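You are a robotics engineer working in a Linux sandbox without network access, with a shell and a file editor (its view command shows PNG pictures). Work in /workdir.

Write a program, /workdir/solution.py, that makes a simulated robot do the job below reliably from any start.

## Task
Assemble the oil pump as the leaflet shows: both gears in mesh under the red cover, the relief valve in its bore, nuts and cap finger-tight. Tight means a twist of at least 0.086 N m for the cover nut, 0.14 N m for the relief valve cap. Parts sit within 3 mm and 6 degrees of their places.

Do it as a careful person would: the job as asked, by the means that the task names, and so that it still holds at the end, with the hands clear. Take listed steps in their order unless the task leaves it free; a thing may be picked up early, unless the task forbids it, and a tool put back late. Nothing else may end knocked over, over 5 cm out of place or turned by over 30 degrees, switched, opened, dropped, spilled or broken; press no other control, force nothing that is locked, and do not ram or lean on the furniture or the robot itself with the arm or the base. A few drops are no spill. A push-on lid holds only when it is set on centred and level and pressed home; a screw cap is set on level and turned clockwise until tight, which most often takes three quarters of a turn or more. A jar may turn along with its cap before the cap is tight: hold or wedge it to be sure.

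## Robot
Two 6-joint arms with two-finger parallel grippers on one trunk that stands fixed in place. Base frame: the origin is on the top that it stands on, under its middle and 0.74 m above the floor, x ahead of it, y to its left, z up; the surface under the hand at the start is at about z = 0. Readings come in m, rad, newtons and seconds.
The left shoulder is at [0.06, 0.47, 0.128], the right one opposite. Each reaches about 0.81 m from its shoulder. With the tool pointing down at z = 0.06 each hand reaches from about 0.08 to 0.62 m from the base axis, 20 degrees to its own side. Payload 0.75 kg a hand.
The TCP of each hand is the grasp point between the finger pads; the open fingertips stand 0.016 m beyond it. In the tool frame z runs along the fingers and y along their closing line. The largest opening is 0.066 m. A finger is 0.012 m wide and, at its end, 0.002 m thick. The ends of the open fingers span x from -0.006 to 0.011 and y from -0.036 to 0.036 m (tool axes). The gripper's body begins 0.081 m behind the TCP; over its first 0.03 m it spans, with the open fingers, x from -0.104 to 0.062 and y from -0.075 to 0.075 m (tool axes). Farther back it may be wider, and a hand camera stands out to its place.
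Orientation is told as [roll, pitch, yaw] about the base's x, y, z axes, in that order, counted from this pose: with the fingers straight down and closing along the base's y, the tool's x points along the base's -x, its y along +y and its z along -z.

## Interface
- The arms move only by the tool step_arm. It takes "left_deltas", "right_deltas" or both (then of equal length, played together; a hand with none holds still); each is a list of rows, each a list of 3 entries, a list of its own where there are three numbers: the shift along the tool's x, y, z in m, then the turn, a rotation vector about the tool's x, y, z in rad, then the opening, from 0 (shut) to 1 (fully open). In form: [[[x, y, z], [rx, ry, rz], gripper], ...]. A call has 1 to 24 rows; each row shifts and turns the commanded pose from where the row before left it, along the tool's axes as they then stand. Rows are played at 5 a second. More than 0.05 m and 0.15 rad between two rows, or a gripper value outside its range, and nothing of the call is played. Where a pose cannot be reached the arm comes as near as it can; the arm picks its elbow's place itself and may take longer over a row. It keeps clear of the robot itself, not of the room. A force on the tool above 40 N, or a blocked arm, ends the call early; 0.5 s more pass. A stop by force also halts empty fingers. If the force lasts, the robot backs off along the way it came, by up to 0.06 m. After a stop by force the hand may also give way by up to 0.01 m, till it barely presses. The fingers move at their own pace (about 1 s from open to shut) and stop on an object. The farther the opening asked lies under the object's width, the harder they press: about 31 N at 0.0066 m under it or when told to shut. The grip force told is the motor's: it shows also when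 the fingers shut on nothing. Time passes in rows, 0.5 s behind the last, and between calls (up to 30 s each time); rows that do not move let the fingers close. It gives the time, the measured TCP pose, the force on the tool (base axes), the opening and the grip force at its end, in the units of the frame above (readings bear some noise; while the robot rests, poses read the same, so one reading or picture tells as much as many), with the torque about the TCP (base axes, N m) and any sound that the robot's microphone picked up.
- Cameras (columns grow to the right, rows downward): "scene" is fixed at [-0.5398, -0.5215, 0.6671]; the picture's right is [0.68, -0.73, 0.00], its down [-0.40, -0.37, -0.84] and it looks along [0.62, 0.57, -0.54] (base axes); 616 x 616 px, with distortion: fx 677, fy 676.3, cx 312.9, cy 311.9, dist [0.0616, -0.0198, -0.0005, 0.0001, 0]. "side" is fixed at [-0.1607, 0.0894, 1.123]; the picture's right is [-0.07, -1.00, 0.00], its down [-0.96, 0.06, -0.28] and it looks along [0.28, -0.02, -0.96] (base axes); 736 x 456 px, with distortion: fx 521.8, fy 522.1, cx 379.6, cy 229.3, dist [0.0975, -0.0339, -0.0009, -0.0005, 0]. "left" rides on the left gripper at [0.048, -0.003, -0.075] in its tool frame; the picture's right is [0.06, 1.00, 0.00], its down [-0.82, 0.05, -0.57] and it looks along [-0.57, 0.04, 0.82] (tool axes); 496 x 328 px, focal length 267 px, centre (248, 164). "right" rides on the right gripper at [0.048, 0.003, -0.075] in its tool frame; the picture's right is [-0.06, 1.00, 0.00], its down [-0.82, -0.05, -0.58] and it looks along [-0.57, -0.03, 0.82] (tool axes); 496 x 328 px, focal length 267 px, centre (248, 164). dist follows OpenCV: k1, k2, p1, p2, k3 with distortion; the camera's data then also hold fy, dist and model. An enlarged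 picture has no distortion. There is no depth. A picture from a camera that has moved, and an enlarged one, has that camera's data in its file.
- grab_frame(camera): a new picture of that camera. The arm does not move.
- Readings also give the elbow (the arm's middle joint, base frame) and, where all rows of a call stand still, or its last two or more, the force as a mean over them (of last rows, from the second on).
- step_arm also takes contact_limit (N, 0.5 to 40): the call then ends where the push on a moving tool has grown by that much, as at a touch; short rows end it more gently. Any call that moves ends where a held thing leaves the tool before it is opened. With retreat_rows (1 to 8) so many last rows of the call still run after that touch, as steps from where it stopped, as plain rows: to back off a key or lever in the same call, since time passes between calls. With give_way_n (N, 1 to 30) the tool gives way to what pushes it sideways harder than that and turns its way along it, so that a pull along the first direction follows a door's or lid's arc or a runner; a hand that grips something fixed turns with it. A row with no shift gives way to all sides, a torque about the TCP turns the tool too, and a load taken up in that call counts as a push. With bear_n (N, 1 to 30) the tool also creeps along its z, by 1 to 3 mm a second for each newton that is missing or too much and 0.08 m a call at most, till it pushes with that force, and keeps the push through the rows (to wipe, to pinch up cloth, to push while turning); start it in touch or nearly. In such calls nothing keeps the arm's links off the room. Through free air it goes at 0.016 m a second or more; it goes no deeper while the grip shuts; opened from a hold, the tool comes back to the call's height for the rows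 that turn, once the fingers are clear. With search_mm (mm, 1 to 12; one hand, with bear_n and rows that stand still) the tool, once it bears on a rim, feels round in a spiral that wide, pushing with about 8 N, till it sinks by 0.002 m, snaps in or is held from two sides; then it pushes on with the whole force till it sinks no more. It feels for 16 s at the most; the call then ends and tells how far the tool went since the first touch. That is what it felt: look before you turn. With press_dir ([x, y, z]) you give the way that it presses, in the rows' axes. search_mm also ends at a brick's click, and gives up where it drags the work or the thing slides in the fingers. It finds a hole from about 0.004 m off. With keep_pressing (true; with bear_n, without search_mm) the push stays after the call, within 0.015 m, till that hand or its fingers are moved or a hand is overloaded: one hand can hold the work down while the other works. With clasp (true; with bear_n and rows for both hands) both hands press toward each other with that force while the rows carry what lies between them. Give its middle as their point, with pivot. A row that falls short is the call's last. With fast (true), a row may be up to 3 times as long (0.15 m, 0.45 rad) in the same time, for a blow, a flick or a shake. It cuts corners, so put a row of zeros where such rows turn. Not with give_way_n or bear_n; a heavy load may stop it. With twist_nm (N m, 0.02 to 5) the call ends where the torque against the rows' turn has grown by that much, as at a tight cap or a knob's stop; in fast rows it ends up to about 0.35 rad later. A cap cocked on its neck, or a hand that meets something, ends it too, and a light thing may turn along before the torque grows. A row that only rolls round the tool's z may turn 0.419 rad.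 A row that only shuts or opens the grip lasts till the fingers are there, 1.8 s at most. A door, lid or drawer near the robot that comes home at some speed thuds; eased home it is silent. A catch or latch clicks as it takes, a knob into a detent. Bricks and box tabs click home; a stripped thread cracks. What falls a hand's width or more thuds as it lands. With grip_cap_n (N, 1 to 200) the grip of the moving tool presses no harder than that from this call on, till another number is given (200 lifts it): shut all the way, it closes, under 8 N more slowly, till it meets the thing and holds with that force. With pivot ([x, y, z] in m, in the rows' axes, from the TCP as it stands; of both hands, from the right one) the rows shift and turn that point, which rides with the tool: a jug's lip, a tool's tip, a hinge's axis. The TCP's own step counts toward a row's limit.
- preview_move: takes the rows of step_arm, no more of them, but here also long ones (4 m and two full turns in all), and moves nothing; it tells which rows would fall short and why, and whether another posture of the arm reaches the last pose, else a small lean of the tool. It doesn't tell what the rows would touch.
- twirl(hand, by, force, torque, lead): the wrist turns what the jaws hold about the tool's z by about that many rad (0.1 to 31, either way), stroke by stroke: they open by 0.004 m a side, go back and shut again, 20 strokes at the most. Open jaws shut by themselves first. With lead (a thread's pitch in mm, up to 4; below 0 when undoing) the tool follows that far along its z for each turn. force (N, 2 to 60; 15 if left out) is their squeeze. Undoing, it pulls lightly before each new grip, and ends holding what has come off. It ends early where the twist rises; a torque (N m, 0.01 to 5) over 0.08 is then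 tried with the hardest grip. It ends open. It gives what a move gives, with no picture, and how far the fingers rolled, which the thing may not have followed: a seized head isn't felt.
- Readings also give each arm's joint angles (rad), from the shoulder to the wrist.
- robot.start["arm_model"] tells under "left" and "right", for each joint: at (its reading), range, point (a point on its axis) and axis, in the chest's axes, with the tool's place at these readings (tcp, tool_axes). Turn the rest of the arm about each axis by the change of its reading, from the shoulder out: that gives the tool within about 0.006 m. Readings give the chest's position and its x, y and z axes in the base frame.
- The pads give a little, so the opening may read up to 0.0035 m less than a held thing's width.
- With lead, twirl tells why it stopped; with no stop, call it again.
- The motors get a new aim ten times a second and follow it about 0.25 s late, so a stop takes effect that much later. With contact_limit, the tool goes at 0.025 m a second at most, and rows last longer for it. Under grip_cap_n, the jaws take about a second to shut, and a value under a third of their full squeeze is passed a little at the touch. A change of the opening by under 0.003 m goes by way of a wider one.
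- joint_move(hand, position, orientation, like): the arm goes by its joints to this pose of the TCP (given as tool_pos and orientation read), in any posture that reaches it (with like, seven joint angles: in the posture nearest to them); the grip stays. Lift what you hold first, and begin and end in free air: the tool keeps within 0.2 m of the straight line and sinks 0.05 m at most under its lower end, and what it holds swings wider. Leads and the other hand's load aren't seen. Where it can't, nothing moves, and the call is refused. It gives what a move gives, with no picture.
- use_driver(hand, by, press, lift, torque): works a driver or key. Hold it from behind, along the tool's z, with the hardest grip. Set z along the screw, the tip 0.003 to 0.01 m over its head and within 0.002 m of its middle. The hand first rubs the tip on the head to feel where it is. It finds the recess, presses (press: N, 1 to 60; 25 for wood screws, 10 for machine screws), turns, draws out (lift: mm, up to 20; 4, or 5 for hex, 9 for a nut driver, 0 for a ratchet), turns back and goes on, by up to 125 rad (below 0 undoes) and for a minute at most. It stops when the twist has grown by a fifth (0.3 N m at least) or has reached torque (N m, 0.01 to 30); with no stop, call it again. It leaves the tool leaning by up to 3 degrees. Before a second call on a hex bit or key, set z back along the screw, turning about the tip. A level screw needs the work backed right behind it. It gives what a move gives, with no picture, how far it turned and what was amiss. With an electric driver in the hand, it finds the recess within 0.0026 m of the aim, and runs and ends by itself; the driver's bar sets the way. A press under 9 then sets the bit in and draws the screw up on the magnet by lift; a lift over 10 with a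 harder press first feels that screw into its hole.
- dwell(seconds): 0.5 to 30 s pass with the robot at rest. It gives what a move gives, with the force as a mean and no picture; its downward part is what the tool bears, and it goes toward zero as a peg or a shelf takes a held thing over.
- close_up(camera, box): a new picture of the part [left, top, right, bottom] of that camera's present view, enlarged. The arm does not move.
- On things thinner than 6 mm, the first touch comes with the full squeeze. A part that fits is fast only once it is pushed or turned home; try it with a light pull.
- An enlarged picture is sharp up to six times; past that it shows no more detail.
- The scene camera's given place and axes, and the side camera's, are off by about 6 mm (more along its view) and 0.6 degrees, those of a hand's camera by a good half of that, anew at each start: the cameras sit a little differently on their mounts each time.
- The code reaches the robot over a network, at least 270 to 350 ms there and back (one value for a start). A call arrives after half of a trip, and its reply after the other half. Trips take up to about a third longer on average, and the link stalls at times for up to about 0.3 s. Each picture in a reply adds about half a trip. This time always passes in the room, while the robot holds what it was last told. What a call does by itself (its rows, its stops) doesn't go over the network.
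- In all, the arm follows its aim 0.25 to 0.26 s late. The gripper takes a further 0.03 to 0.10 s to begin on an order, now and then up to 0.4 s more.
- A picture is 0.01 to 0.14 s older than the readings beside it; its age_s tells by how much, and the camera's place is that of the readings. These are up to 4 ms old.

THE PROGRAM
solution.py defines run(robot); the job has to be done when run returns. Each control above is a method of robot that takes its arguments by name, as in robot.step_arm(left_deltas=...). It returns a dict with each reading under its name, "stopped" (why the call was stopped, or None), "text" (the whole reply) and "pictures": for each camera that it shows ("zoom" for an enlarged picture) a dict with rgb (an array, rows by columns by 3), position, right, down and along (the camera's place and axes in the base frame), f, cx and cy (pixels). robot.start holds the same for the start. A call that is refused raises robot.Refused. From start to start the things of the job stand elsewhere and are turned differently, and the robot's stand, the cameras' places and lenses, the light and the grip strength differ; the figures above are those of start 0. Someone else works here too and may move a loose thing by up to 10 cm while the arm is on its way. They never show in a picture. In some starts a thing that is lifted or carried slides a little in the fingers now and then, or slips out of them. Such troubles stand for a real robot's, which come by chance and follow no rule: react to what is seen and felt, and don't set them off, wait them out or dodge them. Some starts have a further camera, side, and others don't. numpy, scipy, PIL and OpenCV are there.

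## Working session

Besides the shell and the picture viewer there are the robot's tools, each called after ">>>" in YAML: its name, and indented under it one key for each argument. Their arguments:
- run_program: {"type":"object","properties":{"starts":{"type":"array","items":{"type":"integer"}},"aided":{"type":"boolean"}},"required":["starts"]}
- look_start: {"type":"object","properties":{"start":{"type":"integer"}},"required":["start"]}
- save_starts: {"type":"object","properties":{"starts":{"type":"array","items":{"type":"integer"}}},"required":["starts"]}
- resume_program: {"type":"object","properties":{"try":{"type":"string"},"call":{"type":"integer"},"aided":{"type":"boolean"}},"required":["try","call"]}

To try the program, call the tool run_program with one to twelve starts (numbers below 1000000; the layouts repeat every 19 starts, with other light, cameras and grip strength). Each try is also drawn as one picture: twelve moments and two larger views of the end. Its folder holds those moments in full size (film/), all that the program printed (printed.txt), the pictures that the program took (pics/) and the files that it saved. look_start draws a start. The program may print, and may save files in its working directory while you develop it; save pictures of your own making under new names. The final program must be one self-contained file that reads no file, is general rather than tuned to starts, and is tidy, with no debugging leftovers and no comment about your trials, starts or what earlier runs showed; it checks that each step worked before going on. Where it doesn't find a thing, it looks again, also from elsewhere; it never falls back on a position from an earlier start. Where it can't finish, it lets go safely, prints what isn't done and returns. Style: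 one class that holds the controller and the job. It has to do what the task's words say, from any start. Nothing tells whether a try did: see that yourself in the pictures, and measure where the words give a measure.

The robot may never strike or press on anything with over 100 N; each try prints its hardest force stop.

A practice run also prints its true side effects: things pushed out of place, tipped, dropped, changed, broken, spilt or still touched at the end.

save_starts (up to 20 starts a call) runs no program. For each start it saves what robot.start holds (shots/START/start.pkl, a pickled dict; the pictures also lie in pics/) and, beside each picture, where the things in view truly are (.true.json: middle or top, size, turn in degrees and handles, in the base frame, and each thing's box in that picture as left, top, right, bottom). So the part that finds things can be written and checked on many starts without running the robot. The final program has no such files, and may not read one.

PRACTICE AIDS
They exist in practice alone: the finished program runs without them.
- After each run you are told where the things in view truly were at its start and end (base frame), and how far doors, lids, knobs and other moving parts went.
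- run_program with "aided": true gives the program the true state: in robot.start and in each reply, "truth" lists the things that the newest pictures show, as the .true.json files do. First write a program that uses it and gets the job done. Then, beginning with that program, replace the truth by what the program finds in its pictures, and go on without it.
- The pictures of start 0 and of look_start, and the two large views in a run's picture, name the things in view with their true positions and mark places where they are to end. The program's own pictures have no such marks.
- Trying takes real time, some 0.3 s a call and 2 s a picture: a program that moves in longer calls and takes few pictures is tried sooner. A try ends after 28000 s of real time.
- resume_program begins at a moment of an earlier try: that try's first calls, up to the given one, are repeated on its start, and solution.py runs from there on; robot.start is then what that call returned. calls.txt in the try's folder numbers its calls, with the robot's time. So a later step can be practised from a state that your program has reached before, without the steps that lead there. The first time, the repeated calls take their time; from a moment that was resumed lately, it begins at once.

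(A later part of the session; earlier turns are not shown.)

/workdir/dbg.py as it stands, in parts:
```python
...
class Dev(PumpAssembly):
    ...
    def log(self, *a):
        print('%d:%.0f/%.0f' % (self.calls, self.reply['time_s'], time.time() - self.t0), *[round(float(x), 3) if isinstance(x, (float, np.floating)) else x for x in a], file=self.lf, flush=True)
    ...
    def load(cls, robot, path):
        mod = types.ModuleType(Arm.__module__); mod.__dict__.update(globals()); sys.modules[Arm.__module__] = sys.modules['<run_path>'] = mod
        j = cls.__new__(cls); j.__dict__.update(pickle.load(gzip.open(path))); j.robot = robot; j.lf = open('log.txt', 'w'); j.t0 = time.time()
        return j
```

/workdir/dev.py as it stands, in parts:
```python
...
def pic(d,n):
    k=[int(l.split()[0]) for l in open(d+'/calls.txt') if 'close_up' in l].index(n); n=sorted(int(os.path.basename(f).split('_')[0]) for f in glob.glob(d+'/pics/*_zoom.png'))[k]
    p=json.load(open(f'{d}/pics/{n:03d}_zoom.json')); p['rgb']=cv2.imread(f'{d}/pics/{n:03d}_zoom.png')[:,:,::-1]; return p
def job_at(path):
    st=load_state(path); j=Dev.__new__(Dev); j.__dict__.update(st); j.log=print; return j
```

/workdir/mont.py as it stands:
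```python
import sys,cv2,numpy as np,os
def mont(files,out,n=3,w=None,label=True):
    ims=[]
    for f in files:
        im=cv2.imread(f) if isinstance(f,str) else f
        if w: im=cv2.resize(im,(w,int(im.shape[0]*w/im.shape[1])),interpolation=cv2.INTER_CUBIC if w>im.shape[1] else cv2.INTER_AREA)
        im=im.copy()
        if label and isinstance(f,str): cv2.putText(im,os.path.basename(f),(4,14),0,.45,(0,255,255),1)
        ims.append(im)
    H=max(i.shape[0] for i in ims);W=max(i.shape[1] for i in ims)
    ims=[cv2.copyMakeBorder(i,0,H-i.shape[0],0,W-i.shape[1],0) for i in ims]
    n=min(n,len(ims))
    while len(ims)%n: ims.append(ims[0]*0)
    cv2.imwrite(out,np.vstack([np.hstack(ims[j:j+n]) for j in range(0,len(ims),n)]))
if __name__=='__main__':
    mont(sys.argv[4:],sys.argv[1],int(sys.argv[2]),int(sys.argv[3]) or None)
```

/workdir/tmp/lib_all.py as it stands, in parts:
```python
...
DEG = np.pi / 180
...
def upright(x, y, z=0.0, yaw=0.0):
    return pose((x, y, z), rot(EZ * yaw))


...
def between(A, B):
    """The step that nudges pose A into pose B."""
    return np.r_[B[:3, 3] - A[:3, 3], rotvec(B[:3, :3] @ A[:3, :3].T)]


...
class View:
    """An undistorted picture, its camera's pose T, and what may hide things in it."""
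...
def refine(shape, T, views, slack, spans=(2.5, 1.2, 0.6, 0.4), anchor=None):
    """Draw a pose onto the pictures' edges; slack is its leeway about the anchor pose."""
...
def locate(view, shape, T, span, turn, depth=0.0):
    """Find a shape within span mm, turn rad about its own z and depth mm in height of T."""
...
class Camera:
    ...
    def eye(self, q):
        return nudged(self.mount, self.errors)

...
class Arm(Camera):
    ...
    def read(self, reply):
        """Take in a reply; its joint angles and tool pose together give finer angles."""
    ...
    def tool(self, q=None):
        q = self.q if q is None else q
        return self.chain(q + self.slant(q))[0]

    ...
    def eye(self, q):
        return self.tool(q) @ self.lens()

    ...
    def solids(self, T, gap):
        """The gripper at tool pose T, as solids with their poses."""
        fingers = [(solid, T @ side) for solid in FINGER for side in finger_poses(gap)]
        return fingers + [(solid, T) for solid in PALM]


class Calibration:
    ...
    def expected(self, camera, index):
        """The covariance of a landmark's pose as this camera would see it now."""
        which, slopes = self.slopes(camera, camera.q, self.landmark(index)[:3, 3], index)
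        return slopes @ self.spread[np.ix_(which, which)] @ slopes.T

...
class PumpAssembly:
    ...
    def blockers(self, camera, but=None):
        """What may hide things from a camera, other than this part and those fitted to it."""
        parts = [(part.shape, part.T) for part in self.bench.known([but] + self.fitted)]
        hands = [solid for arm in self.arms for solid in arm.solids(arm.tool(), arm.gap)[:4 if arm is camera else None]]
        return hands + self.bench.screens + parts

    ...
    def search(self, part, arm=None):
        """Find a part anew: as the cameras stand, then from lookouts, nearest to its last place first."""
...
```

```bash
cd /workdir && cat > t40.py <<'EOF'
from dev import *
import re
# replay the looks at the body with the cover held: free locate against anchored refine
for d in sys.argv[1:]:
    L=open(d+'/log.txt').read().split('\n')
    i0=[i for i,l in enumerate(L) if 'DONE idler' in l]
    if not i0: continue
    i0=i0[0]
    j=job_at(f"{d}/state_{L[i0].split(':')[0]}.pkl.gz")
    moves=pickle.load(open(d+'/moves.pkl','rb'))
    cover=j.steps[2][0]; n=0
    for i in range(i0,len(L)):
        l=L[i]
        if 'SHORT' in l: break
        if 'held_cover' in l:
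            heldcall=int(l.split(':')[0])
            m=re.search(r'T \[(.*?)\] yaw (\S+)',l); cT=upright(*map(float,m.group(1).split()),float(m.group(2))*DEG)
        if 'look_body' in l:
            call=int(l.split(':')[0]); t=float(l.split(':')[1].split('/')[0])
            mv=[m for m in moves if m[1]<=t+0.6][-1]
            if mv[-1]!='cover': continue
            arm=[a for a in j.arms if a.name==mv[0]][0]; arm.q=mv[4]; arm.gap=55.8
            v=View(pic(d,heldcall),arm.eye(arm.q),arm.solids(arm.tool(),arm.gap)[:4])
            cover.T=refine(cover.shape,cT,[v],[2,2,2,.05,.05,.05]).T
            v=View(pic(d,call),arm.eye(arm.q),j.blockers(arm,j.body))
            doubt=np.sqrt(np.diag(j.calibration.expected(arm,j.body.landmark)))
            turn=3*doubt[5]+.05
            a=locate(v,j.body.shape,j.body.T,8,turn/2)
            b=refine(j.body.shape,j.body.T,[v],doubt*2+[.5,.5,.5,.003,.003,.005],(2,1.2,.6,.4,.3))
            K=np.array([1,1,1,57.3,57.3,57.3])
            print(d[5:],call,'doubt',doubt*K,'\n    free %.2f %d'%(a.share,a.count),between(j.body.T,a.T)*K,'anch %.2f %d'%(b.share,b.count),between(j.body.T,b.T)*K)
EOF
python3 t40.py runs/030_start67 runs/030_start33 runs/030_start61 runs/030_start66 runs/030_start53 runs/030_start17
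```

```text
030_start67 191 doubt [0.3  0.27 0.25 0.14 0.12 0.09] 
    free 0.68 118 [-1.85  0.9   4.89 -1.44 -0.66 -0.52] anch 0.67 118 [-0.06  0.35  0.56 -0.06 -0.09  0.17]
030_start67 195 doubt [0.28 0.26 0.24 0.14 0.12 0.09] 
    free 0.75 126 [-0.15  0.56  1.98  0.02 -0.65  1.09] anch 0.77 123 [ 0.26  0.68  0.16 -0.05 -0.07  0.09]
030_start33 143 doubt [1.98 0.88 3.17 0.26 0.16 0.13] 
    free 0.00 0 [-0.    0.   -0.    0.   -0.   -1.96] anch 0.00 0 [0. 0. 0. 0. 0. 0.]
030_start33 146 doubt [1.99 0.88 3.14 0.26 0.16 0.13] 
    free 0.86 207 [ 3.1   1.1   1.03  0.34 -0.44 -0.45] anch 0.49 182 [-1.97  0.71  4.48  0.7  -0.1   0.19]
030_start61 227 doubt [0.34 0.23 0.16 0.09 0.08 0.12] 
    free 0.38 295 [ 0.43 -0.47 -1.61  0.09 -0.47 -0.07] anch 0.36 298 [ 0.44 -0.57 -0.26 -0.08 -0.3  -0.14]
030_start66 200 doubt [0.23 0.23 0.22 0.11 0.08 0.08] 
    free 0.87 215 [-0.69 -2.69  4.27 -1.62  1.57  1.68] anch 0.82 233 [-0.45 -0.28  0.47  0.1   0.32  0.24]
030_start66 203 doubt [0.23 0.23 0.2  0.11 0.08 0.08] 
    free 0.81 324 [-2.14 -2.51  2.99 -1.77  1.71  0.59] anch 0.79 327 [-0.98 -0.42  0.88  0.1   0.34  0.35]
030_start53 159 doubt [0.38 0.28 0.27 0.09 0.1  0.09] 
    free 0.78 219 [-1.54 -1.15  3.01 -1.38  1.48 -0.56] anch 0.74 223 [-0.03 -0.52  1.45 -0.26  0.08 -0.25]
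030_start53 164 doubt [0.36 0.27 0.25 0.09 0.1  0.09] 
    free 0.71 207 [-2.96 -0.5   2.64 -0.56  2.13  0.25] anch 0.71 211 [-0.68 -0.09  0.44 -0.17  0.11 -0.09]
030_start17 226 doubt [0.41 0.3  0.25 0.11 0.11 0.08] 
    free 0.83 218 [-2.89  2.75  1.92  0.67  0.55  2.93] anch 0.84 220 [ 0.13  0.41  0.31 -0.03  0.11 -0.  ]
030_start17 230 doubt [0.39 0.3  0.23 0.11 0.11 0.09] 
    free 0.86 251 [ 0.53  0.59  0.68  0.37  0.25 -0.48] anch 0.84 252 [ 0.35  0.25  0.23 -0.01  0.09  0.  ]
```

```bash
cd /workdir && awk '/PLAN plunger/{p=1} /DONE plunger/{p=0} p' runs/030_start17/log.txt | cut -c1-200 | head -120
```

```text
491:888/1398 PLAN plunger right 0.0 lean 0.0 direct True
492:894/1400 travel right 4 [203.09 -18.16  95.15] [-0.24 -0.4   0.9   0.01 -0.13 -0.12]
493:894/1401 #120 look_plunger share 0.934 303 T [201.7  -21.01   0.15] yaw -0.7 tilt 0.0 lm 9
494:896/1402 settle 1 [-0.57 -0.7   0.43 -0.02 -0.02 -0.24]
495:896/1403 #121 look_plunger share 0.918 342 T [201.89 -20.45   0.05] yaw -0.1 tilt 0.0 lm 9
499:903/1408 settle 4 [-0.33 -0.68  0.1  -0.13 -0.    0.21]
500:904/1409 gap 5.5 force 27.7
501:904/1410     TRUE plunger [202. -18.   0.] 38.0 1
501:904/1410 hold change [ 0.56  0.45 -0.1  -0.7   0.08  0.1 ] gap 5.5
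501:904/1410 #122 held_plunger share 0.871 241 T [201.31 -20.87   0.15] yaw -0.2 tilt 0.7 lm None
503:906/1412     TRUE plunger [202. -17.  26.] 38.0 1
503:906/1412 hold change [ 0.02 -0.01 -0.06 -0.   -0.02  0.28] gap 5.5
503:906/1412 #123 held_plunger share 0.854 240 T [201.49 -20.12  25.9 ] yaw -0.5 tilt 0.7 lm None
503:906/1413 ANCHOR right [ 0.52 -1.06  5.89 -1.11 -9.15  3.91]
505:912/1418 travel right 4 [ 102.98 -199.07  128.19] [-1.13  2.38  0.48  0.21  0.05  0.02]
506:912/1420     TRUE plunger [ 104. -205.   82.] 41.0 1
506:912/1420 hold change [ 0.1  -0.1  -0.09  0.17  0.08  0.14] gap 5.5
506:912/1420 #124 held_plunger share 0.838 241 T [ 103.32 -206.63   84.62] yaw 2.8 tilt 0.4 lm None
507:912/1421     TRUE plunger [ 104. -204.   82.] 41.0 1
507:912/1421 #125 look_body share 0.838 525 T [ 125.51 -159.26    0.37] yaw 152.6 tilt 0.0 lm 13
508:915/1424 settle 1 [ 0.56 -1.13  0.29  0.21 -0.11 -0.04]
509:915/1425     TRUE plunger [ 103. -201.   61.] 41.0 0
509:915/1425 hold change [-0.01 -0.08  0.    0.17  0.03  0.83] gap 5.5
509:915/1425 #126 held_plunger share 0.822 242 T [ 101.91 -202.66   63.09] yaw 1.8 tilt 0.3 lm None
510:915/1426 #127 look_body share 0.838 501 T [ 125.38 -159.01    0.24] yaw 152.7 tilt 0.0 lm 13
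517:927/1438 settle 7 [-0.39 -0.7  -0.25  0.04  0.08 -0.01]
518:928/1440 lower [ -0.37  -1.89 -26.37  -0.48   0.11  -0.02] [0.4, 0.3, 16.3]
519:930/1443 lower [ -0.31  -2.18 -24.56  -0.78   0.16  -0.08] [1.4, 2.1, 17.0]
520:931/1447 lower [ -0.2   -1.15 -23.01  -0.68   0.14  -0.05] [0.6, 0.3, 17.9]
521:933/1450 lower [  0.16   0.04 -20.86  -0.7    0.12  -0.07] [-0.8, -1.7, 18.8]
522:934/1454 lower [  0.11   0.26 -17.42  -0.39   0.06  -0.01] [-1.3, -5.3, 16.4]
523:936/1458 lower [  0.13   0.09 -13.61  -0.07   0.04  -0.06] [-0.9, -3.3, 19.2]
524:937/1461 lower [  0.35   1.04 -11.17   0.05   0.01  -0.08] [-1.9, -6.1, 30.3]
525:939/1464 SETBACK the right arm was stopped: stopped in row 3 (right hand): the force on the tool passed its limit at 43 N (the readings are from after the stop); the commanded pose is now the meas
525:939/1465 ANCHOR right [-0.33 13.05  1.4  -0.26 -4.32  1.18]
527:942/1475 travel right 4 [ 105.66 -199.64  128.36] [ 0.47  0.76 -0.76  0.15 -0.08 -0.14]
528:942/1476     TRUE drive [ 142. -165.   12.] 33.0 0
528:942/1476     TRUE plunger [ 103. -203.   96.] 12.0 15
528:942/1476     TRUE nut [  82. -135.   62.] 4.0 0
528:942/1478 hold change [ -3.98  -0.16 -13.91   0.18 -14.89   0.44] gap 5.5
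528:942/1478 #128 held_plunger share 0.877 146 T [ 104.5  -201.41   99.95] yaw -28.0 tilt 14.7 lm None
529:942/1481     TRUE plunger [ 103. -202.   97.] 12.0 15
529:942/1481 #129 look_body share 0.771 642 T [ 125.13 -159.89   -0.09] yaw 152.8 tilt 0.0 lm 13
530:947/1486 settle 1 [ 0.13  0.8   0.82  0.42  0.11 -0.04]
531:947/1487     TRUE plunger [ 104. -203.   61.] 13.0 1
531:947/1487 hold change [-0.03 -0.09  0.05  0.1   0.02  0.25] gap 5.5
531:947/1487 #130 held_plunger share 0.856 146 T [ 102.24 -205.4    62.08] yaw -27.4 tilt 0.6 lm None
532:947/1489 #131 look_body share 0.883 315 T [ 124.87 -160.35    0.01] yaw 152.5 tilt 0.0 lm 13
535:953/1496 settle 3 [ 0.38  0.3  -0.51  0.06  0.01  0.17]
536:954/1499 lower [  0.1   -0.21 -23.02   0.15   0.06   0.26] [1.1, 1.5, 5.1]
537:956/1502 lower [ -0.11  -0.45 -17.69   0.24   0.03   0.15] [-0.4, 1.7, 3.3]
538:957/1504 lower [ -0.23  -0.11 -12.62   0.19   0.03   0.1 ] [-0.1, 1.8, 9.9]
539:959/1507 lower [ -0.14   0.14 -12.4   -0.43  -0.03   0.08] [0.6, 0.5, 22.7]
540:960/1511 lower [ -0.15   0.17 -12.36  -0.6   -0.09  -0.22] [0.8, -0.3, 27.0]
540:960/1511 SHORT plunger 11.359
541:962/1514 ANCHOR right [-0.98 -0.12 -0.07  1.24 -1.85 -1.81]
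543:963/1517     TRUE plunger [ 103. -203.   67.] 13.0 1
543:963/1517 hold change [ 0.07 -0.02 -0.01  0.05  0.24  0.37] gap 5.5
543:963/1517 #132 held_plunger share 0.891 147 T [ 101.93 -205.44   67.87] yaw -27.6 tilt 0.4 lm None
544:963/1519 #133 look_body share 0.928 321 T [ 124.97 -160.07    0.01] yaw 152.6 tilt 0.0 lm 14
545:966/1521 settle 1 [ 0.22  0.33  0.79 -0.18  0.09 -0.11]
546:967/1523 lower [  0.18   0.16 -21.43  -0.09   0.09  -0.1 ] [-0.2, 2.0, 4.7]
547:969/1526 lower [  0.05   0.   -16.47  -0.11   0.08  -0.27] [0.2, 0.7, 4.1]
548:970/1528 lower [  0.03   0.53 -12.45  -0.08   0.07  -0.09] [0.7, 0.9, 8.9]
549:972/1531 lower [  0.03   0.43 -12.22  -0.12   0.08  -0.09] [1.4, -0.7, 25.6]
550:973/1535 lower [ -0.     0.26 -12.43  -0.25  -0.14   0.27] [0.5, -8.1, 22.6]
550:973/1535 SHORT plunger 11.432
551:975/1538 ANCHOR right [-0.28 -0.39 -1.13  0.75  1.11  0.1 ]
553:976/1540     TRUE plunger [ 104. -203.   64.] 13.0 0
553:976/1540 hold change [ 0.04  0.09  0.05 -0.15  0.17  0.01] gap 5.5
553:976/1540 #134 held_plunger share 0.871 147 T [ 102.72 -205.21   65.16] yaw -27.7 tilt 0.2 lm None
554:976/1542 #135 look_body share 0.908 326 T [ 125.   -160.09    0.04] yaw 152.6 tilt 0.0 lm 15
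558:983/1549 settle 4 [0.65 0.2  0.73 0.13 0.   0.03]
559:984/1551 lower [  0.48  -0.05 -21.31  -0.03   0.06   0.09] [0.9, 0.4, 3.3]
560:986/1554 lower [  0.53  -0.08 -17.46  -0.13   0.07  -0.1 ] [0.2, 1.6, 3.9]
561:987/1556 lower [ -0.24   0.22 -13.33  -0.2   -0.05  -0.17] [0.2, 1.6, 4.8]
562:989/1560 lower [ -0.03   0.13 -12.26  -0.26  -0.05  -0.11] [2.4, 0.4, 23.2]
563:990/1563 lower [  0.08   0.08 -12.33  -0.3    0.14  -0.11] [0.7, -2.5, 27.5]
563:990/1563 SHORT plunger 11.335
564:992/1567 ANCHOR right [ 1.07 -2.07 -0.5   0.97 -0.12 -0.38]
566:993/1569     TRUE plunger [ 105. -203.   65.] 14.0 1
566:993/1569 hold change [ 0.    0.02  0.06 -0.07  0.1   0.16] gap 5.5
566:993/1569 #136 held_plunger share 0.89 146 T [ 103.39 -205.09   66.42] yaw -27.6 tilt 0.3 lm None
567:993/1571 #137 look_body share 0.867 345 T [ 124.82 -159.74    0.04] yaw 152.8 tilt 0.0 lm 16
567:993/1571 SETBACK the plunger did not go in
567:993/1571 PUT DOWN plunger 0 [159.99 -80.     0.  ]
568:998/1576 travel right 4 [160.06 -71.56  43.11] [-0.41  1.35  0.52  0.19  0.    0.01]
569:998/1577     TRUE plunger [161. -79.  14.] 54.0 0
569:998/1577 hold change [-0.08 -0.01  0.09 -0.01 -0.02  0.13] gap 5.5
569:998/1577 #138 held_plunger share 0.822 146 T [160.4 -81.4  14.4] yaw 12.5 tilt 0.2 lm None
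570:1000/1579 lower [  1.14   1.2  -12.1    0.46   0.02   0.15] [0.3, -3.3, 2.7]
571:1002/1580 lower [ 0.56 -0.08 -8.87  0.28  0.1   0.09] [-0.4, -1.0, 2.5]
572:1003/1582 lower [ 0.06 -0.29 -4.82  0.25  0.04  0.11] [-0.7, -0.1, 3.3]
573:1005/1583 lower [-0.14 -0.48 -1.95 -0.06  0.06  0.  ] [-0.4, 2.8, 11.7]
574:1006/1585 lower [-0.14 -0.55 -1.95 -0.07  0.06 -0.  ] [1.4, 6.4, 14.4]
578:1012/1592     TRUE plunger [161. -77.   0.] 54.0 0
578:1012/1592 #139 look_plunger share 0.845 213 T [160.7  -79.52   0.1 ] yaw 13.4 tilt 0.0 lm 17
578:1012/1592 PLAN plunger right 0.0 lean 0.0 direct True
579:1015/1595 travel right 4 [161.55 -76.66  95.25] [-0.16  0.13 -0.38  0.19 -0.02  0.08]
580:1015/1597 #140 look_plunger share 0.892 344 T [160.83 -79.37   0.19] yaw 14.2 tilt 0.0 lm 17
581:1018/1598 settle 1 [ 0.46  0.43  0.76  0.15 -0.08  0.05]
582:1018/1600 #141 look_plunger share 0.89 344 T [160.58 -78.73   0.51] yaw 14.1 tilt 0.0 lm 17
585:1023/1603 settle 3 [-0.12 -0.68  0.   -0.15 -0.02 -0.29]
586:1024/1604 gap 5.5 force 28.1
587:1024/1605     TRUE plunger [161. -77.   0.] 54.0 1
587:1024/1605 hold change [0.78 0.71 0.01 0.29 0.1  0.67] gap 5.5
587:1024/1605 #142 held_plunger share 0.867 225 T [159.69 -79.29   0.5 ] yaw 13.4 tilt 0.3 lm None
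589:1026/1608     TRUE plunger [160. -77.  26.] 54.0 1
589:1026/1608 hold change [ 0.    0.05  0.01 -0.12  0.06  0.94] gap 5.5
589:1026/1608 #143 held_plunger share 0.884 224 T [159.88 -79.43  26.37] yaw 12.5 tilt 0.4 lm None
590:1030/1613 travel right 4 [ 100.82 -200.53  128.6 ] [ 1.98 -0.41  0.31  0.11 -0.04 -0.1 ]
591:1030/1614     TRUE plunger [ 101. -203.   82.] 89.0 0
591:1030/1614 hold change [ 0.07  0.02 -0.2   0.02 -0.06  0.33] gap 5.5
591:1030/1614 #144 held_plunger share 0.839 223 T [ 100.03 -203.91   84.89] yaw 47.6 tilt 0.1 lm None
592:1030/1617 #145 look_body share 0.784 617 T [ 125.02 -158.3     0.31] yaw 152.9 tilt 0.0 lm 16
593:1034/1620 settle 1 [ 0.02  0.86  0.98  0.17 -0.04 -0.14]
594:1034/1621     TRUE plunger [ 103. -202.   61.] 90.0 0
594:1034/1622 hold change [ 0.04  0.08 -0.03 -0.02  0.11  0.22] gap 5.5
594:1034/1622 #146 held_plunger share 0.843 223 T [ 102.13 -203.85   62.37] yaw 47.8 tilt 0.3 lm None
595:1034/1623 #147 look_body share 0.793 608 T [ 125.1  -159.43    0.04] yaw 152.8 tilt 0.0 lm 16
```

```bash
cd /workdir && cat > t41.py <<'EOF'
import glob,re,sys,numpy as np
# forces while lowering, for inserts that went in: steps still more than 'enough' above the seat
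import collections
F=collections.defaultdict(list)
for r in sys.argv[1:]:
  for d in sorted(glob.glob(f'runs/{r}_*')):
    try: L=open(d+'/log.txt').read().split('\n')
    except: continue
    cur=[]
    for l in L:
        if ' lower ' in l:
            m=re.findall(r'\[(.*?)\]',l); cur.append((-float(m[0].split()[2]),float(m[1].split(',')[2])))
        elif 'SHORT' in l:
            k,s=l.split()[-2:]; en={'nut':10.7,'cap':9.5}.get(k,6)
            f=[b for a,b in cur if a>en+1]
            if f:
                F[k].append(max(f))
                if sorted(f+[0])[-2]>11: print(d[5:],l,' '.join('%.0f:%.0f'%c for c in cur))
            cur=[]
        else: cur=[]
for k,v in F.items(): print(k,len(v),np.percentile(v,[10,50,80,90]))
EOF
python3 t41.py 026 027 028 029 030 | grep -v start67 | cut -c1-150
```

```text
026_start14 483:826/1198 SHORT spring 1.121 16:4 13:16 12:18 4:2 2:18 2:19
026_start16 77:178/374 SHORT drive 23.137 24:12 24:15
028_start46 245:569/1268 SHORT idler 17.474 20:3 19:15 18:17
028_start46 255:582/1280 SHORT idler 17.927 20:2 19:14 19:17
028_start46 264:593/1292 SHORT idler 17.77 21:2 19:15 19:16 19:16
028_start46 279:614/1314 SHORT idler 17.178 20:1 18:14 18:16
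028_start46 299:640/1338 SHORT idler 17.529 20:3 19:15 18:15 19:5
028_start46 314:662/1359 SHORT idler 16.948 19:2 18:15 18:17
028_start46 323:673/1369 SHORT idler 17.866 20:2 19:15 19:16
028_start46 344:702/1398 SHORT idler 17.433 19:2 18:14 18:16
028_start46 351:710/1407 SHORT idler 17.439 19:3 19:13 18:16
028_start46 361:723/1420 SHORT idler 17.386 21:2 19:10 18:15 18:14
028_start46 374:740/1437 SHORT idler 17.217 19:1 18:13 18:11
028_start46 382:750/1446 SHORT idler 17.623 20:0 19:13 19:18 19:12
028_start46 393:764/1460 SHORT idler 17.702 25:-1 19:7 19:17 19:17
028_start46 417:805/1505 SHORT idler 17.117 18:9 18:18 18:20
028_start46 425:815/1515 SHORT idler 17.334 18:9 18:17 18:20
028_start46 434:826/1525 SHORT idler 17.494 19:12 19:15 18:16
028_start46 448:846/1546 SHORT idler 17.696 19:10 19:16 19:15
028_start46 456:856/1556 SHORT idler 17.8 20:2 19:14 19:16
028_start46 489:904/1605 SHORT idler 16.201 17:16 17:20 17:22
028_start46 497:914/1615 SHORT idler 17.421 19:4 18:19 18:21
028_start46 505:924/1626 SHORT idler 17.934 19:11 19:16 19:18
028_start46 520:946/1648 SHORT idler 17.674 20:2 19:14 19:16
028_start46 530:959/1658 SHORT idler 17.623 20:1 19:15 19:15
028_start46 540:971/1669 SHORT idler 17.702 19:2 19:15 19:18
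028_start46 560:1006/1701 SHORT idler 17.697 21:2 19:11 19:15 19:17
028_start46 567:1014/1708 SHORT idler 17.615 19:2 19:14 19:15
028_start46 577:1027/1719 SHORT idler 17.255 21:2 19:8 18:14 18:18
029_start49 423:752/1018 SHORT plunger 27.458 28:18 28:19
029_start50 429:748/986 SHORT plunger 18.181 26:15 24:14 22:14 20:13 20:13 19:15
029_start50 439:764/1015 SHORT plunger 8.959 22:4 17:4 13:4 10:14 10:18 10:20
029_start50 449:777/1034 SHORT plunger 8.747 22:3 16:4 11:4 10:16 10:18
029_start60 532:962/1183 SHORT plunger 12.482 28:21 26:21 22:18 18:20 14:25 13:37 13:6
029_start60 560:1005/1233 SHORT plunger 15.142 27:4 25:4 23:4 20:4 18:4 16:16 16:21 16:20
029_start60 604:1071/1305 SHORT plunger 27.991 29:17 29:18
029_start60 615:1085/1324 SHORT plunger 27.619 29:13 29:16
030_start17 540:960/1511 SHORT plunger 11.359 23:5 18:3 13:10 12:23 12:27
030_start17 550:973/1535 SHORT plunger 11.432 21:5 16:4 12:9 12:26 12:23
030_start17 563:990/1563 SHORT plunger 11.335 21:3 17:4 13:5 12:23 12:28
030_start50 426:745/1243 SHORT plunger 19.303 23:13 22:11 22:14 20:14
030_start63 76:179/402 SHORT drive -0.293 21:4 20:16 19:17 17:16 9:6 1:3
030_start64 70:191/410 SHORT drive 20.589 22:10 22:18 22:21
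drive 60 [1.88 3.   4.   6.03]
idler 88 [ 2.17  3.5  16.1  17.16]
cover 71 [ 2.1  3.5 11.7 18. ]
nut 111 [2.7 4.  5.  6.1]
plunger 65 [ 3.68  4.9   9.5  18.5 ]
spring 48 [3.5  4.2  4.7  4.83]
cap 91 [1.9 3.4 4.  4.3]
```

```bash
cd /workdir && cat t34.py; python3 t34.py 029 030 | tail -12; grep -E "TRUE (drive|idler)|DONE|SETBACK|onbody" runs/028_start46/log.txt | sed -n 1,45p | cut -c1-130
```

```text
import glob,re,sys,numpy as np,collections
np.set_printoptions(precision=2,suppress=True,linewidth=200)
num=lambda s:np.array([float(x) for x in re.findall(r'-?\d+\.?\d*(?:e[-+]\d+)?',s)])
R=collections.defaultdict(list)
for d in sorted(sum((glob.glob('runs/%s_*'%a) for a in sys.argv[1:]),[])):
    tot=None;true={}
    for l in open(d+'/log.txt'):
        p=l.split()
        if len(p)<3: continue
        if p[1]=='gap': tot=np.zeros(6);first=None;F=[]
        if p[1]=='TRUE' and p[2]!='other': true[p[2]]=num(l[l.index('['):])
        if p[1]=='hold' and tot is not None:
            c=num(l[l.index('['):l.index(']')]); tot+=c; first=c if first is None else first
        if p[2].startswith('held_'): k=p[2][5:]; est=num(l[l.index('['):l.index(']')]); dz=est[2]-true[k][2]
        if p[1]=='lower' and tot is not None: F.append(num(l[l.rindex('['):])[2])
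        if p[1]=='SHORT' and tot is not None:
            R[k].append(np.r_[first[:3],tot[:3],dz,float(p[3]),max(F[:2]),max(F)]); tot=None
for k,v in R.items():
    v=np.array(v); print(k,len(v),'med',np.median(v,0),'mad',np.median(abs(v-np.median(v,0)),0)[3:8]*1.48,'early force>10:',(v[:,8]>10).sum(),'max',v[:,9].max(),'short',np.sort(v[:,7])[-5:])
drive 24 med [ 0.01  0.1  -0.12  0.14 -0.05 -0.1   0.42 -0.29  2.7   8.1 ] mad [0.47 0.27 0.95 0.98 0.54] early force>10: 2 max 21.4 short [ 0.09  0.1   0.12  0.65 20.59]
idler 24 med [ 0.23 -0.05  0.26  0.56 -0.07 -0.08  0.05 -0.43  2.9   6.4 ] mad [0.5  0.47 0.77 0.8  0.36] early force>10: 0 max 14.3 short [-0.16  0.02  0.05  0.06  0.32]
cover 24 med [ 0.18 -0.04  0.16  0.24  0.02  0.29  0.18 -0.39  2.4   7.85] mad [0.38 0.38 0.4  0.5  0.31] early force>10: 1 max 21.8 short [-0.21 -0.17 -0.05  5.41 32.58]
nut 46 med [-0.21 -0.04  0.54 -0.02 -0.12  0.48  0.24  7.09  4.   15.85] mad [0.58 0.34 0.81 0.66 0.79] early force>10: 1 max 23.9 short [7.91 8.13 8.15 8.29 8.7 ]
plunger 26 med [ 0.54  0.19 -0.47  0.75  0.15 -2.04  2.2   1.24  4.35 15.35] mad [0.62 0.47 1.47 1.75 1.62] early force>10: 6 max 37.3 short [18.18 19.3  26.9  27.46 27.99]
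spring 23 med [-0.17  0.01  0.03 -0.06 -0.07 -0.62  1.33  0.17  3.8  11.5 ] mad [0.47 0.75 0.74 1.27 1.08] early force>10: 0 max 18.3 short [0.9  1.05 1.12 1.46 1.94]
cap 23 med [ 0.    0.03  0.55  0.03 -0.01  0.57 -0.67  5.22  3.   15.2 ] mad [0.4  0.58 0.52 0.43 0.46] early force>10: 0 max 24.7 short [ 5.54  5.56  5.76  7.84 30.2 ]
1:0/1     TRUE drive [  31. -327.  -10.] -179.0 46
1:0/1     TRUE idler [ 161. -123.    0.] -94.0 0
57:125/253     TRUE drive [  30. -327.  -11.] -179.0 46
59:127/256     TRUE drive [  30. -318.    9.] -179.0 46
61:133/259 SETBACK induced drop
65:138/263     TRUE drive [ -13. -306.   -6.] 49.0 90
87:202/471     TRUE idler [ 162. -123.    0.] -94.0 1
89:214/517     TRUE idler [ 161. -125.   22.] -94.0 1
91:229/574     TRUE idler [149.   0.  59.] -66.0 0
92:229/633     TRUE idler [148.   2.  60.] -66.0 1
94:244/637     TRUE idler [152.  -2.  36.] -66.0 1
95:244/697     TRUE idler [152.  -3.  34.] -66.0 1
97:259/700     TRUE idler [150.   2.  39.] -66.0 1
98:259/742     TRUE idler [149.   3.  39.] -66.0 1
109:287/755     TRUE idler [150.   0.  12.] -66.0 0
110:287/757 #43 onbody_drive share 0.592 610 T [149.94   1.71  12.54] yaw 77.6 tilt 1.1 lm None
110:287/757 STATE DONE drive cpu 140.993
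168:392/1026 SETBACK the idler was not where it had been
178:431/1053     TRUE drive [ -13. -300.   17.] 49.0 90
180:442/1072 SETBACK induced drop
184:448/1076     TRUE drive [ -45. -262.  -18.] 33.0 111
218:520/1219 SETBACK there is no room for the fingers round the idler
228:536/1230     TRUE drive [ -46. -261.  -18.] 33.0 111
230:539/1232     TRUE drive [ -34. -265.   -1.] 32.0 112
233:549/1240     TRUE drive [114.  -4.  38.] -162.0 178
234:549/1255     TRUE drive [114.  -5.  36.] -162.0 177
236:556/1257     TRUE drive [115.  -3.  19.] -159.0 179
247:570/1270     TRUE drive [114.  -2.  21.] -159.0 179
257:583/1282     TRUE drive [115.  -1.  20.] -160.0 180
266:594/1293     TRUE drive [114.  -3.  21.] -159.0 179
267:594/1295     TRUE drive [114.  -2.  22.] -159.0 179
267:594/1295 SETBACK the idler did not go in
269:601/1302     TRUE drive [115.  -4.  40.] 129.0 179
270:601/1303     TRUE drive [115.  -5.  40.] 129.0 179
272:604/1306     TRUE drive [115.  -3.  19.] 129.0 179
273:604/1306     TRUE drive [115.  -3.  18.] 129.0 179
281:615/1316     TRUE drive [114.  -1.  22.] 128.0 179
293:631/1330     TRUE drive [114.  -2.  22.] 128.0 179
293:631/1330     TRUE idler [150.   0.  12.] -67.0 0
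301:641/1339     TRUE drive [114.  -2.  22.] 129.0 179
302:641/1340     TRUE drive [114.  -2.  22.] 129.0 179
302:641/1341 SETBACK the idler did not go in
305:650/1348     TRUE drive [116.  -2.  42.] -87.0 179
308:653/1351     TRUE drive [114.  -2.  20.] -88.0 180
316:663/1360     TRUE drive [115.  -1.  22.] -87.0 180
```

```bash
cd /workdir && python3 t34.py 030 | tail -12; for d in runs/030_*; do echo $d; awk '/PLAN plunger/{p=1} /SHORT plunger/{if(p)print; p=0} p' $d/log.txt | grep -E "TRUE plunger|held_plunger|lower|SHORT|settle" | awk '/SHORT/{print; exit} {print}' | grep -B3 -A1 -m1 lower | cut -c1-120| sed -E 's/^[0-9:/]+ +//' | tr '\n' '|' | sed -E 's/ +/ /g; s/share [0-9. ]+T//; s/yaw[^|]*//'; echo; done
```

```text
drive 12 med [-0.02  0.1  -0.17 -0.02 -0.   -0.34  0.73 -0.31  2.85 10.6 ] mad [0.5  0.45 0.63 0.75 0.62] early force>10: 2 max 21.4 short [-0.2  -0.16  0.1   0.12 20.59]
idler 12 med [ 0.23 -0.18  0.23  0.61 -0.21 -0.4  -0.05 -0.43  2.9   7.8 ] mad [0.46 0.46 0.45 0.7  0.45] early force>10: 0 max 14.3 short [-0.32 -0.25 -0.16  0.05  0.06]
cover 12 med [ 0.15 -0.24  0.03  0.24 -0.19  0.27  0.23 -0.3   2.85  6.35] mad [0.43 0.34 0.27 0.73 0.23] early force>10: 1 max 21.8 short [-0.21 -0.17 -0.05  5.41 32.58]
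nut 22 med [-0.24 -0.11  0.53 -0.1  -0.15  0.68  0.36  7.25  4.2  17.15] mad [0.39 0.41 0.83 0.73 0.78] early force>10: 1 max 23.9 short [7.81 7.9  7.91 8.15 8.29]
plunger 12 med [ 0.54  0.16 -0.36  0.48  0.06 -0.47  1.07  0.82  4.2  13.45] mad [0.45 0.55 0.33 0.54 0.68] early force>10: 2 max 30.3 short [ 0.95  1.23  1.25 11.36 19.3 ]
spring 11 med [-0.45  0.04  0.03 -0.25 -0.07 -0.62  1.33  0.17  3.9  11.8 ] mad [0.52 0.41 0.68 1.38 0.81] early force>10: 0 max 18.3 short [0.36 0.64 0.67 0.72 1.05]
cap 11 med [-0.15 -0.25  0.53  0.01 -0.33  0.57 -0.81  5.21  3.   16.4 ] mad [0.49 0.58 0.7  0.53 0.48] early force>10: 0 max 24.7 short [5.23 5.36 5.39 5.53 5.54]
runs/030_start17
TRUE plunger [ 103. -201. 61.] 41.0 0|#126 held_plunger  [ 101.91 -202.66 63.09] |settle 7 [-0.39 -0.7 -0.25 0.04 0.08 -0.01]|lower [ -0.37 -1.89 -26.37 -0.48 0.11 -0.02] [0.4, 0.3, 16.3]|lower [ -0.31 -2.18 -24.56 -0.78 0.16 -0.08] [1.4, 2.1, 17.0]|
runs/030_start20
TRUE plunger [ 50. -311. 62.] 61.0 1|#124 held_plunger  [ 55.15 -312.16 62.95] |settle 3 [-0.17 0.07 -0.35 -0.09 -0.01 -0.04]|lower [ -0.29 1.2 -23.36 0.05 0.03 -0.12] [-0.5, -1.6, 2.6]|lower [ -0.04 0.71 -18.39 0.51 0.05 -0.14] [0.9, -1.6, 4.7]|
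runs/030_start33
TRUE plunger [ 179. -104. 60.] -170.0 0|#111 held_plunger  [ 180.31 -101.69 62.15] |settle 1 [-0.18 -0.32 -0.04 -0.04 0.03 0.13]|lower [ -0.17 0.14 -23.57 -0.32 0.13 0.07] [0.0, 1.3, 4.2]|lower [ -0.21 0.03 -19.07 -0.11 0.05 0.11] [0.4, 1.0, 3.0]|
runs/030_start50
TRUE plunger [179. 43. 61.] -120.0 0|#105 held_plunger  [179.45 42.14 62.11] |settle 5 [-0.44 0.61 0.15 -0.07 0.03 -0.08]|lower [ -0.14 0.55 -23.4 0.31 0.05 -0.01] [1.9, -4.7, 12.7]|lower [ -0.01 0.01 -21.87 0.32 0.04 0.02] [0.6, -2.1, 11.1]|
runs/030_start53
#108 held_plunger  [166.65 112.62 63.59] |TRUE plunger [170. 115. 63.] -2.0 0|settle 4 [-0.23 -0.36 0.85 -0.17 -0.17 0.04]|lower [ -0.81 0.6 -21.41 0.04 0.08 0.06] [0.1, -2.0, 3.8]|lower [ 0.04 0.26 -16.9 0.23 0.04 -0.05] [1.4, -1.3, 4.0]|
runs/030_start60
TRUE plunger [ 71. -233. 61.] 41.0 0|#136 held_plunger  [ 71.58 -235.42 62.92] |settle 1 [-0.06 -0.14 -0.03 -0.16 -0.18 -0.3 ]|lower [ 0.79 0.5 -21.79 0.24 0.12 0.28] [0.6, -0.5, 4.2]|lower [ 0.09 0.44 -15.63 0.15 0.07 0.03] [-0.7, 1.9, 3.4]|
runs/030_start61
TRUE plunger [ 152. -299. 62.] -169.0 0|#131 held_plunger  [ 152.46 -299.79 63.06] |settle 1 [ 0.26 -0.12 -0.48 -0.2 0.08 0.31]|lower [ -0.24 -0.37 -22.63 -0.04 -0.1 0.37] [-0.1, 0.7, 4.7]|lower [ -0.16 -0.4 -18.01 -0.01 -0.08 -0.01] [0.3, -1.0, 5.5]|
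runs/030_start62
TRUE plunger [208. 20. 62.] -168.0 0|#112 held_plunger  [206.51 21.42 63.5 ] |settle 1 [ 0.09 0.62 -0.17 0.04 0.14 0.29]|lower [ -0.02 0.68 -21.41 0.22 0.1 0.02] [0.0, -0.3, 1.8]|lower [ -0.21 -0.1 -16.35 0.04 0.21 -0.03] [0.8, 3.5, 3.1]|
runs/030_start63
#107 held_plunger  [ 96.25 -115.65 63.27] |TRUE plunger [ 94. -115. 62.] 140.0 0|settle 6 [-0.91 0.65 -0.01 0.02 0.07 -0.34]|lower [ 0.27 0.16 -23.08 0.3 0.04 0.03] [0.2, 0.6, 5.1]|lower [ 0.03 0.37 -17.78 0.19 -0.1 0.01] [-0.3, -0.6, 3.1]|
runs/030_start64
TRUE plunger [161. 113. 64.] 170.0 0|#105 held_plunger  [159.91 116.09 63.46] |settle 5 [ 0.22 -0.54 -0.19 0.15 -0.2 0.18]|lower [ 0.29 -0.53 -25.24 -0.24 -0.09 0.01] [1.7, 18.5, 1.5]|lower [ -0.43 -0.58 -20.87 -0.28 0.13 -0.01] [-0.2, -1.9, 2.3]|
runs/030_start66
#122 held_plunger  [ 42.1 -136.52 62.04] |TRUE plunger [ 43. -136. 60.] 127.0 0|settle 1 [ 0.26 -0.08 0.21 0.24 0. -0.1 ]|lower [ -0.3 0.42 -22.38 -0. 0.19 -0.24] [-0.8, 2.3, 4.2]|lower [ 0.04 0.95 -16.23 0.07 -0.07 -0.11] [-0.1, 0.5, 2.9]|
runs/030_start67
```

```bash
cd /workdir && python3 - <<'EOF'
import glob,re
for d in sorted(glob.glob('runs/0[12]*')+glob.glob('runs/03*')):
    if d[5:8]=='028': continue
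    try: L=open(d+'/log.txt').read().split('\n')
    except: continue
    if any('induced' in l for l in L): continue
    for i,l in enumerate(L):
        if 'SETBACK' in l and ('left the' in l or 'shifted' in l):
            j=max(k for k in range(i) if ' gap ' in L[k][:22])
            ph=[x.split()[1] if not x.split()[1].startswith('#') else x.split()[2] for x in L[j:i] if 'TRUE' not in x and 'hold change' not in x]
            row=re.search(r'row \d+',l)
            kind=[p for p in ph if p.startswith('held_')]
            k=kind[0][5:] if kind else '?'
            nxt=[x for x in L[i:i+40] if 'TRUE '+k in x]
            print(d[5:],k,len(ph),ph[-2:],row.group(0) if row else l.split('SETBACK')[1][:25], '->',nxt[0].split('TRUE')[1] if nxt else None)
EOF
```

```text
019_start2 idler 2 ['gap', 'held_idler']  the idler has left the f ->  idler [179. 283.   0.] -42.0 0
019_start2 idler 3 ['held_idler', 'SETBACK'] row 1 ->  idler [179. 283.   0.] -42.0 0
019_start5 cover 3 ['held_cover', 'held_cover'] row 14 ->  cover [121. 164.   0.] 153.0 0
024_start1 cap 2 ['gap', 'held_cap']  the cap has left the fin ->  cap [ 113. -145.   -7.] 19.0 90
024_start3 idler 4 ['held_idler', 'PUT'] row 8 ->  idler [263. 427.  -6.] 145.0 90
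026_start16 idler 3 ['held_idler', 'held_idler'] row 10 ->  idler [ 236. -298.    0.] 180.0 90
026_start17 idler 2 ['gap', 'held_idler']  the idler has left the f ->  idler [156. 285.   0.] 40.0 0
026_start17 cover 3 ['held_cover', 'held_cover'] row 10 ->  cover [82. 89.  0.] -130.0 0
029_start58 drive 3 ['held_drive', 'held_drive'] row 9 ->  drive [180. 147.   0.] 117.0 90
029_start60 idler 3 ['held_idler', 'held_idler'] row 14 ->  idler [ 103. -125.  -12.] -8.0 76
030_start17 idler 4 ['held_idler', 'PUT'] row 9 ->  idler [ 96. 319. -16.] -176.0 134
030_start60 cover 4 ['held_cover', 'PUT'] row 10 ->  cover [118. 174.   0.] 146.0 0
030_start61 drive 12 ['lower', 'look_drive']  a part has shifted in th ->  drive [ 101. -178.   24.] -90.0 1
030_start66 cover 2 ['gap', 'held_cover']  the cover has left the f ->  cover [139. 332.   0.] 97.0 0
```

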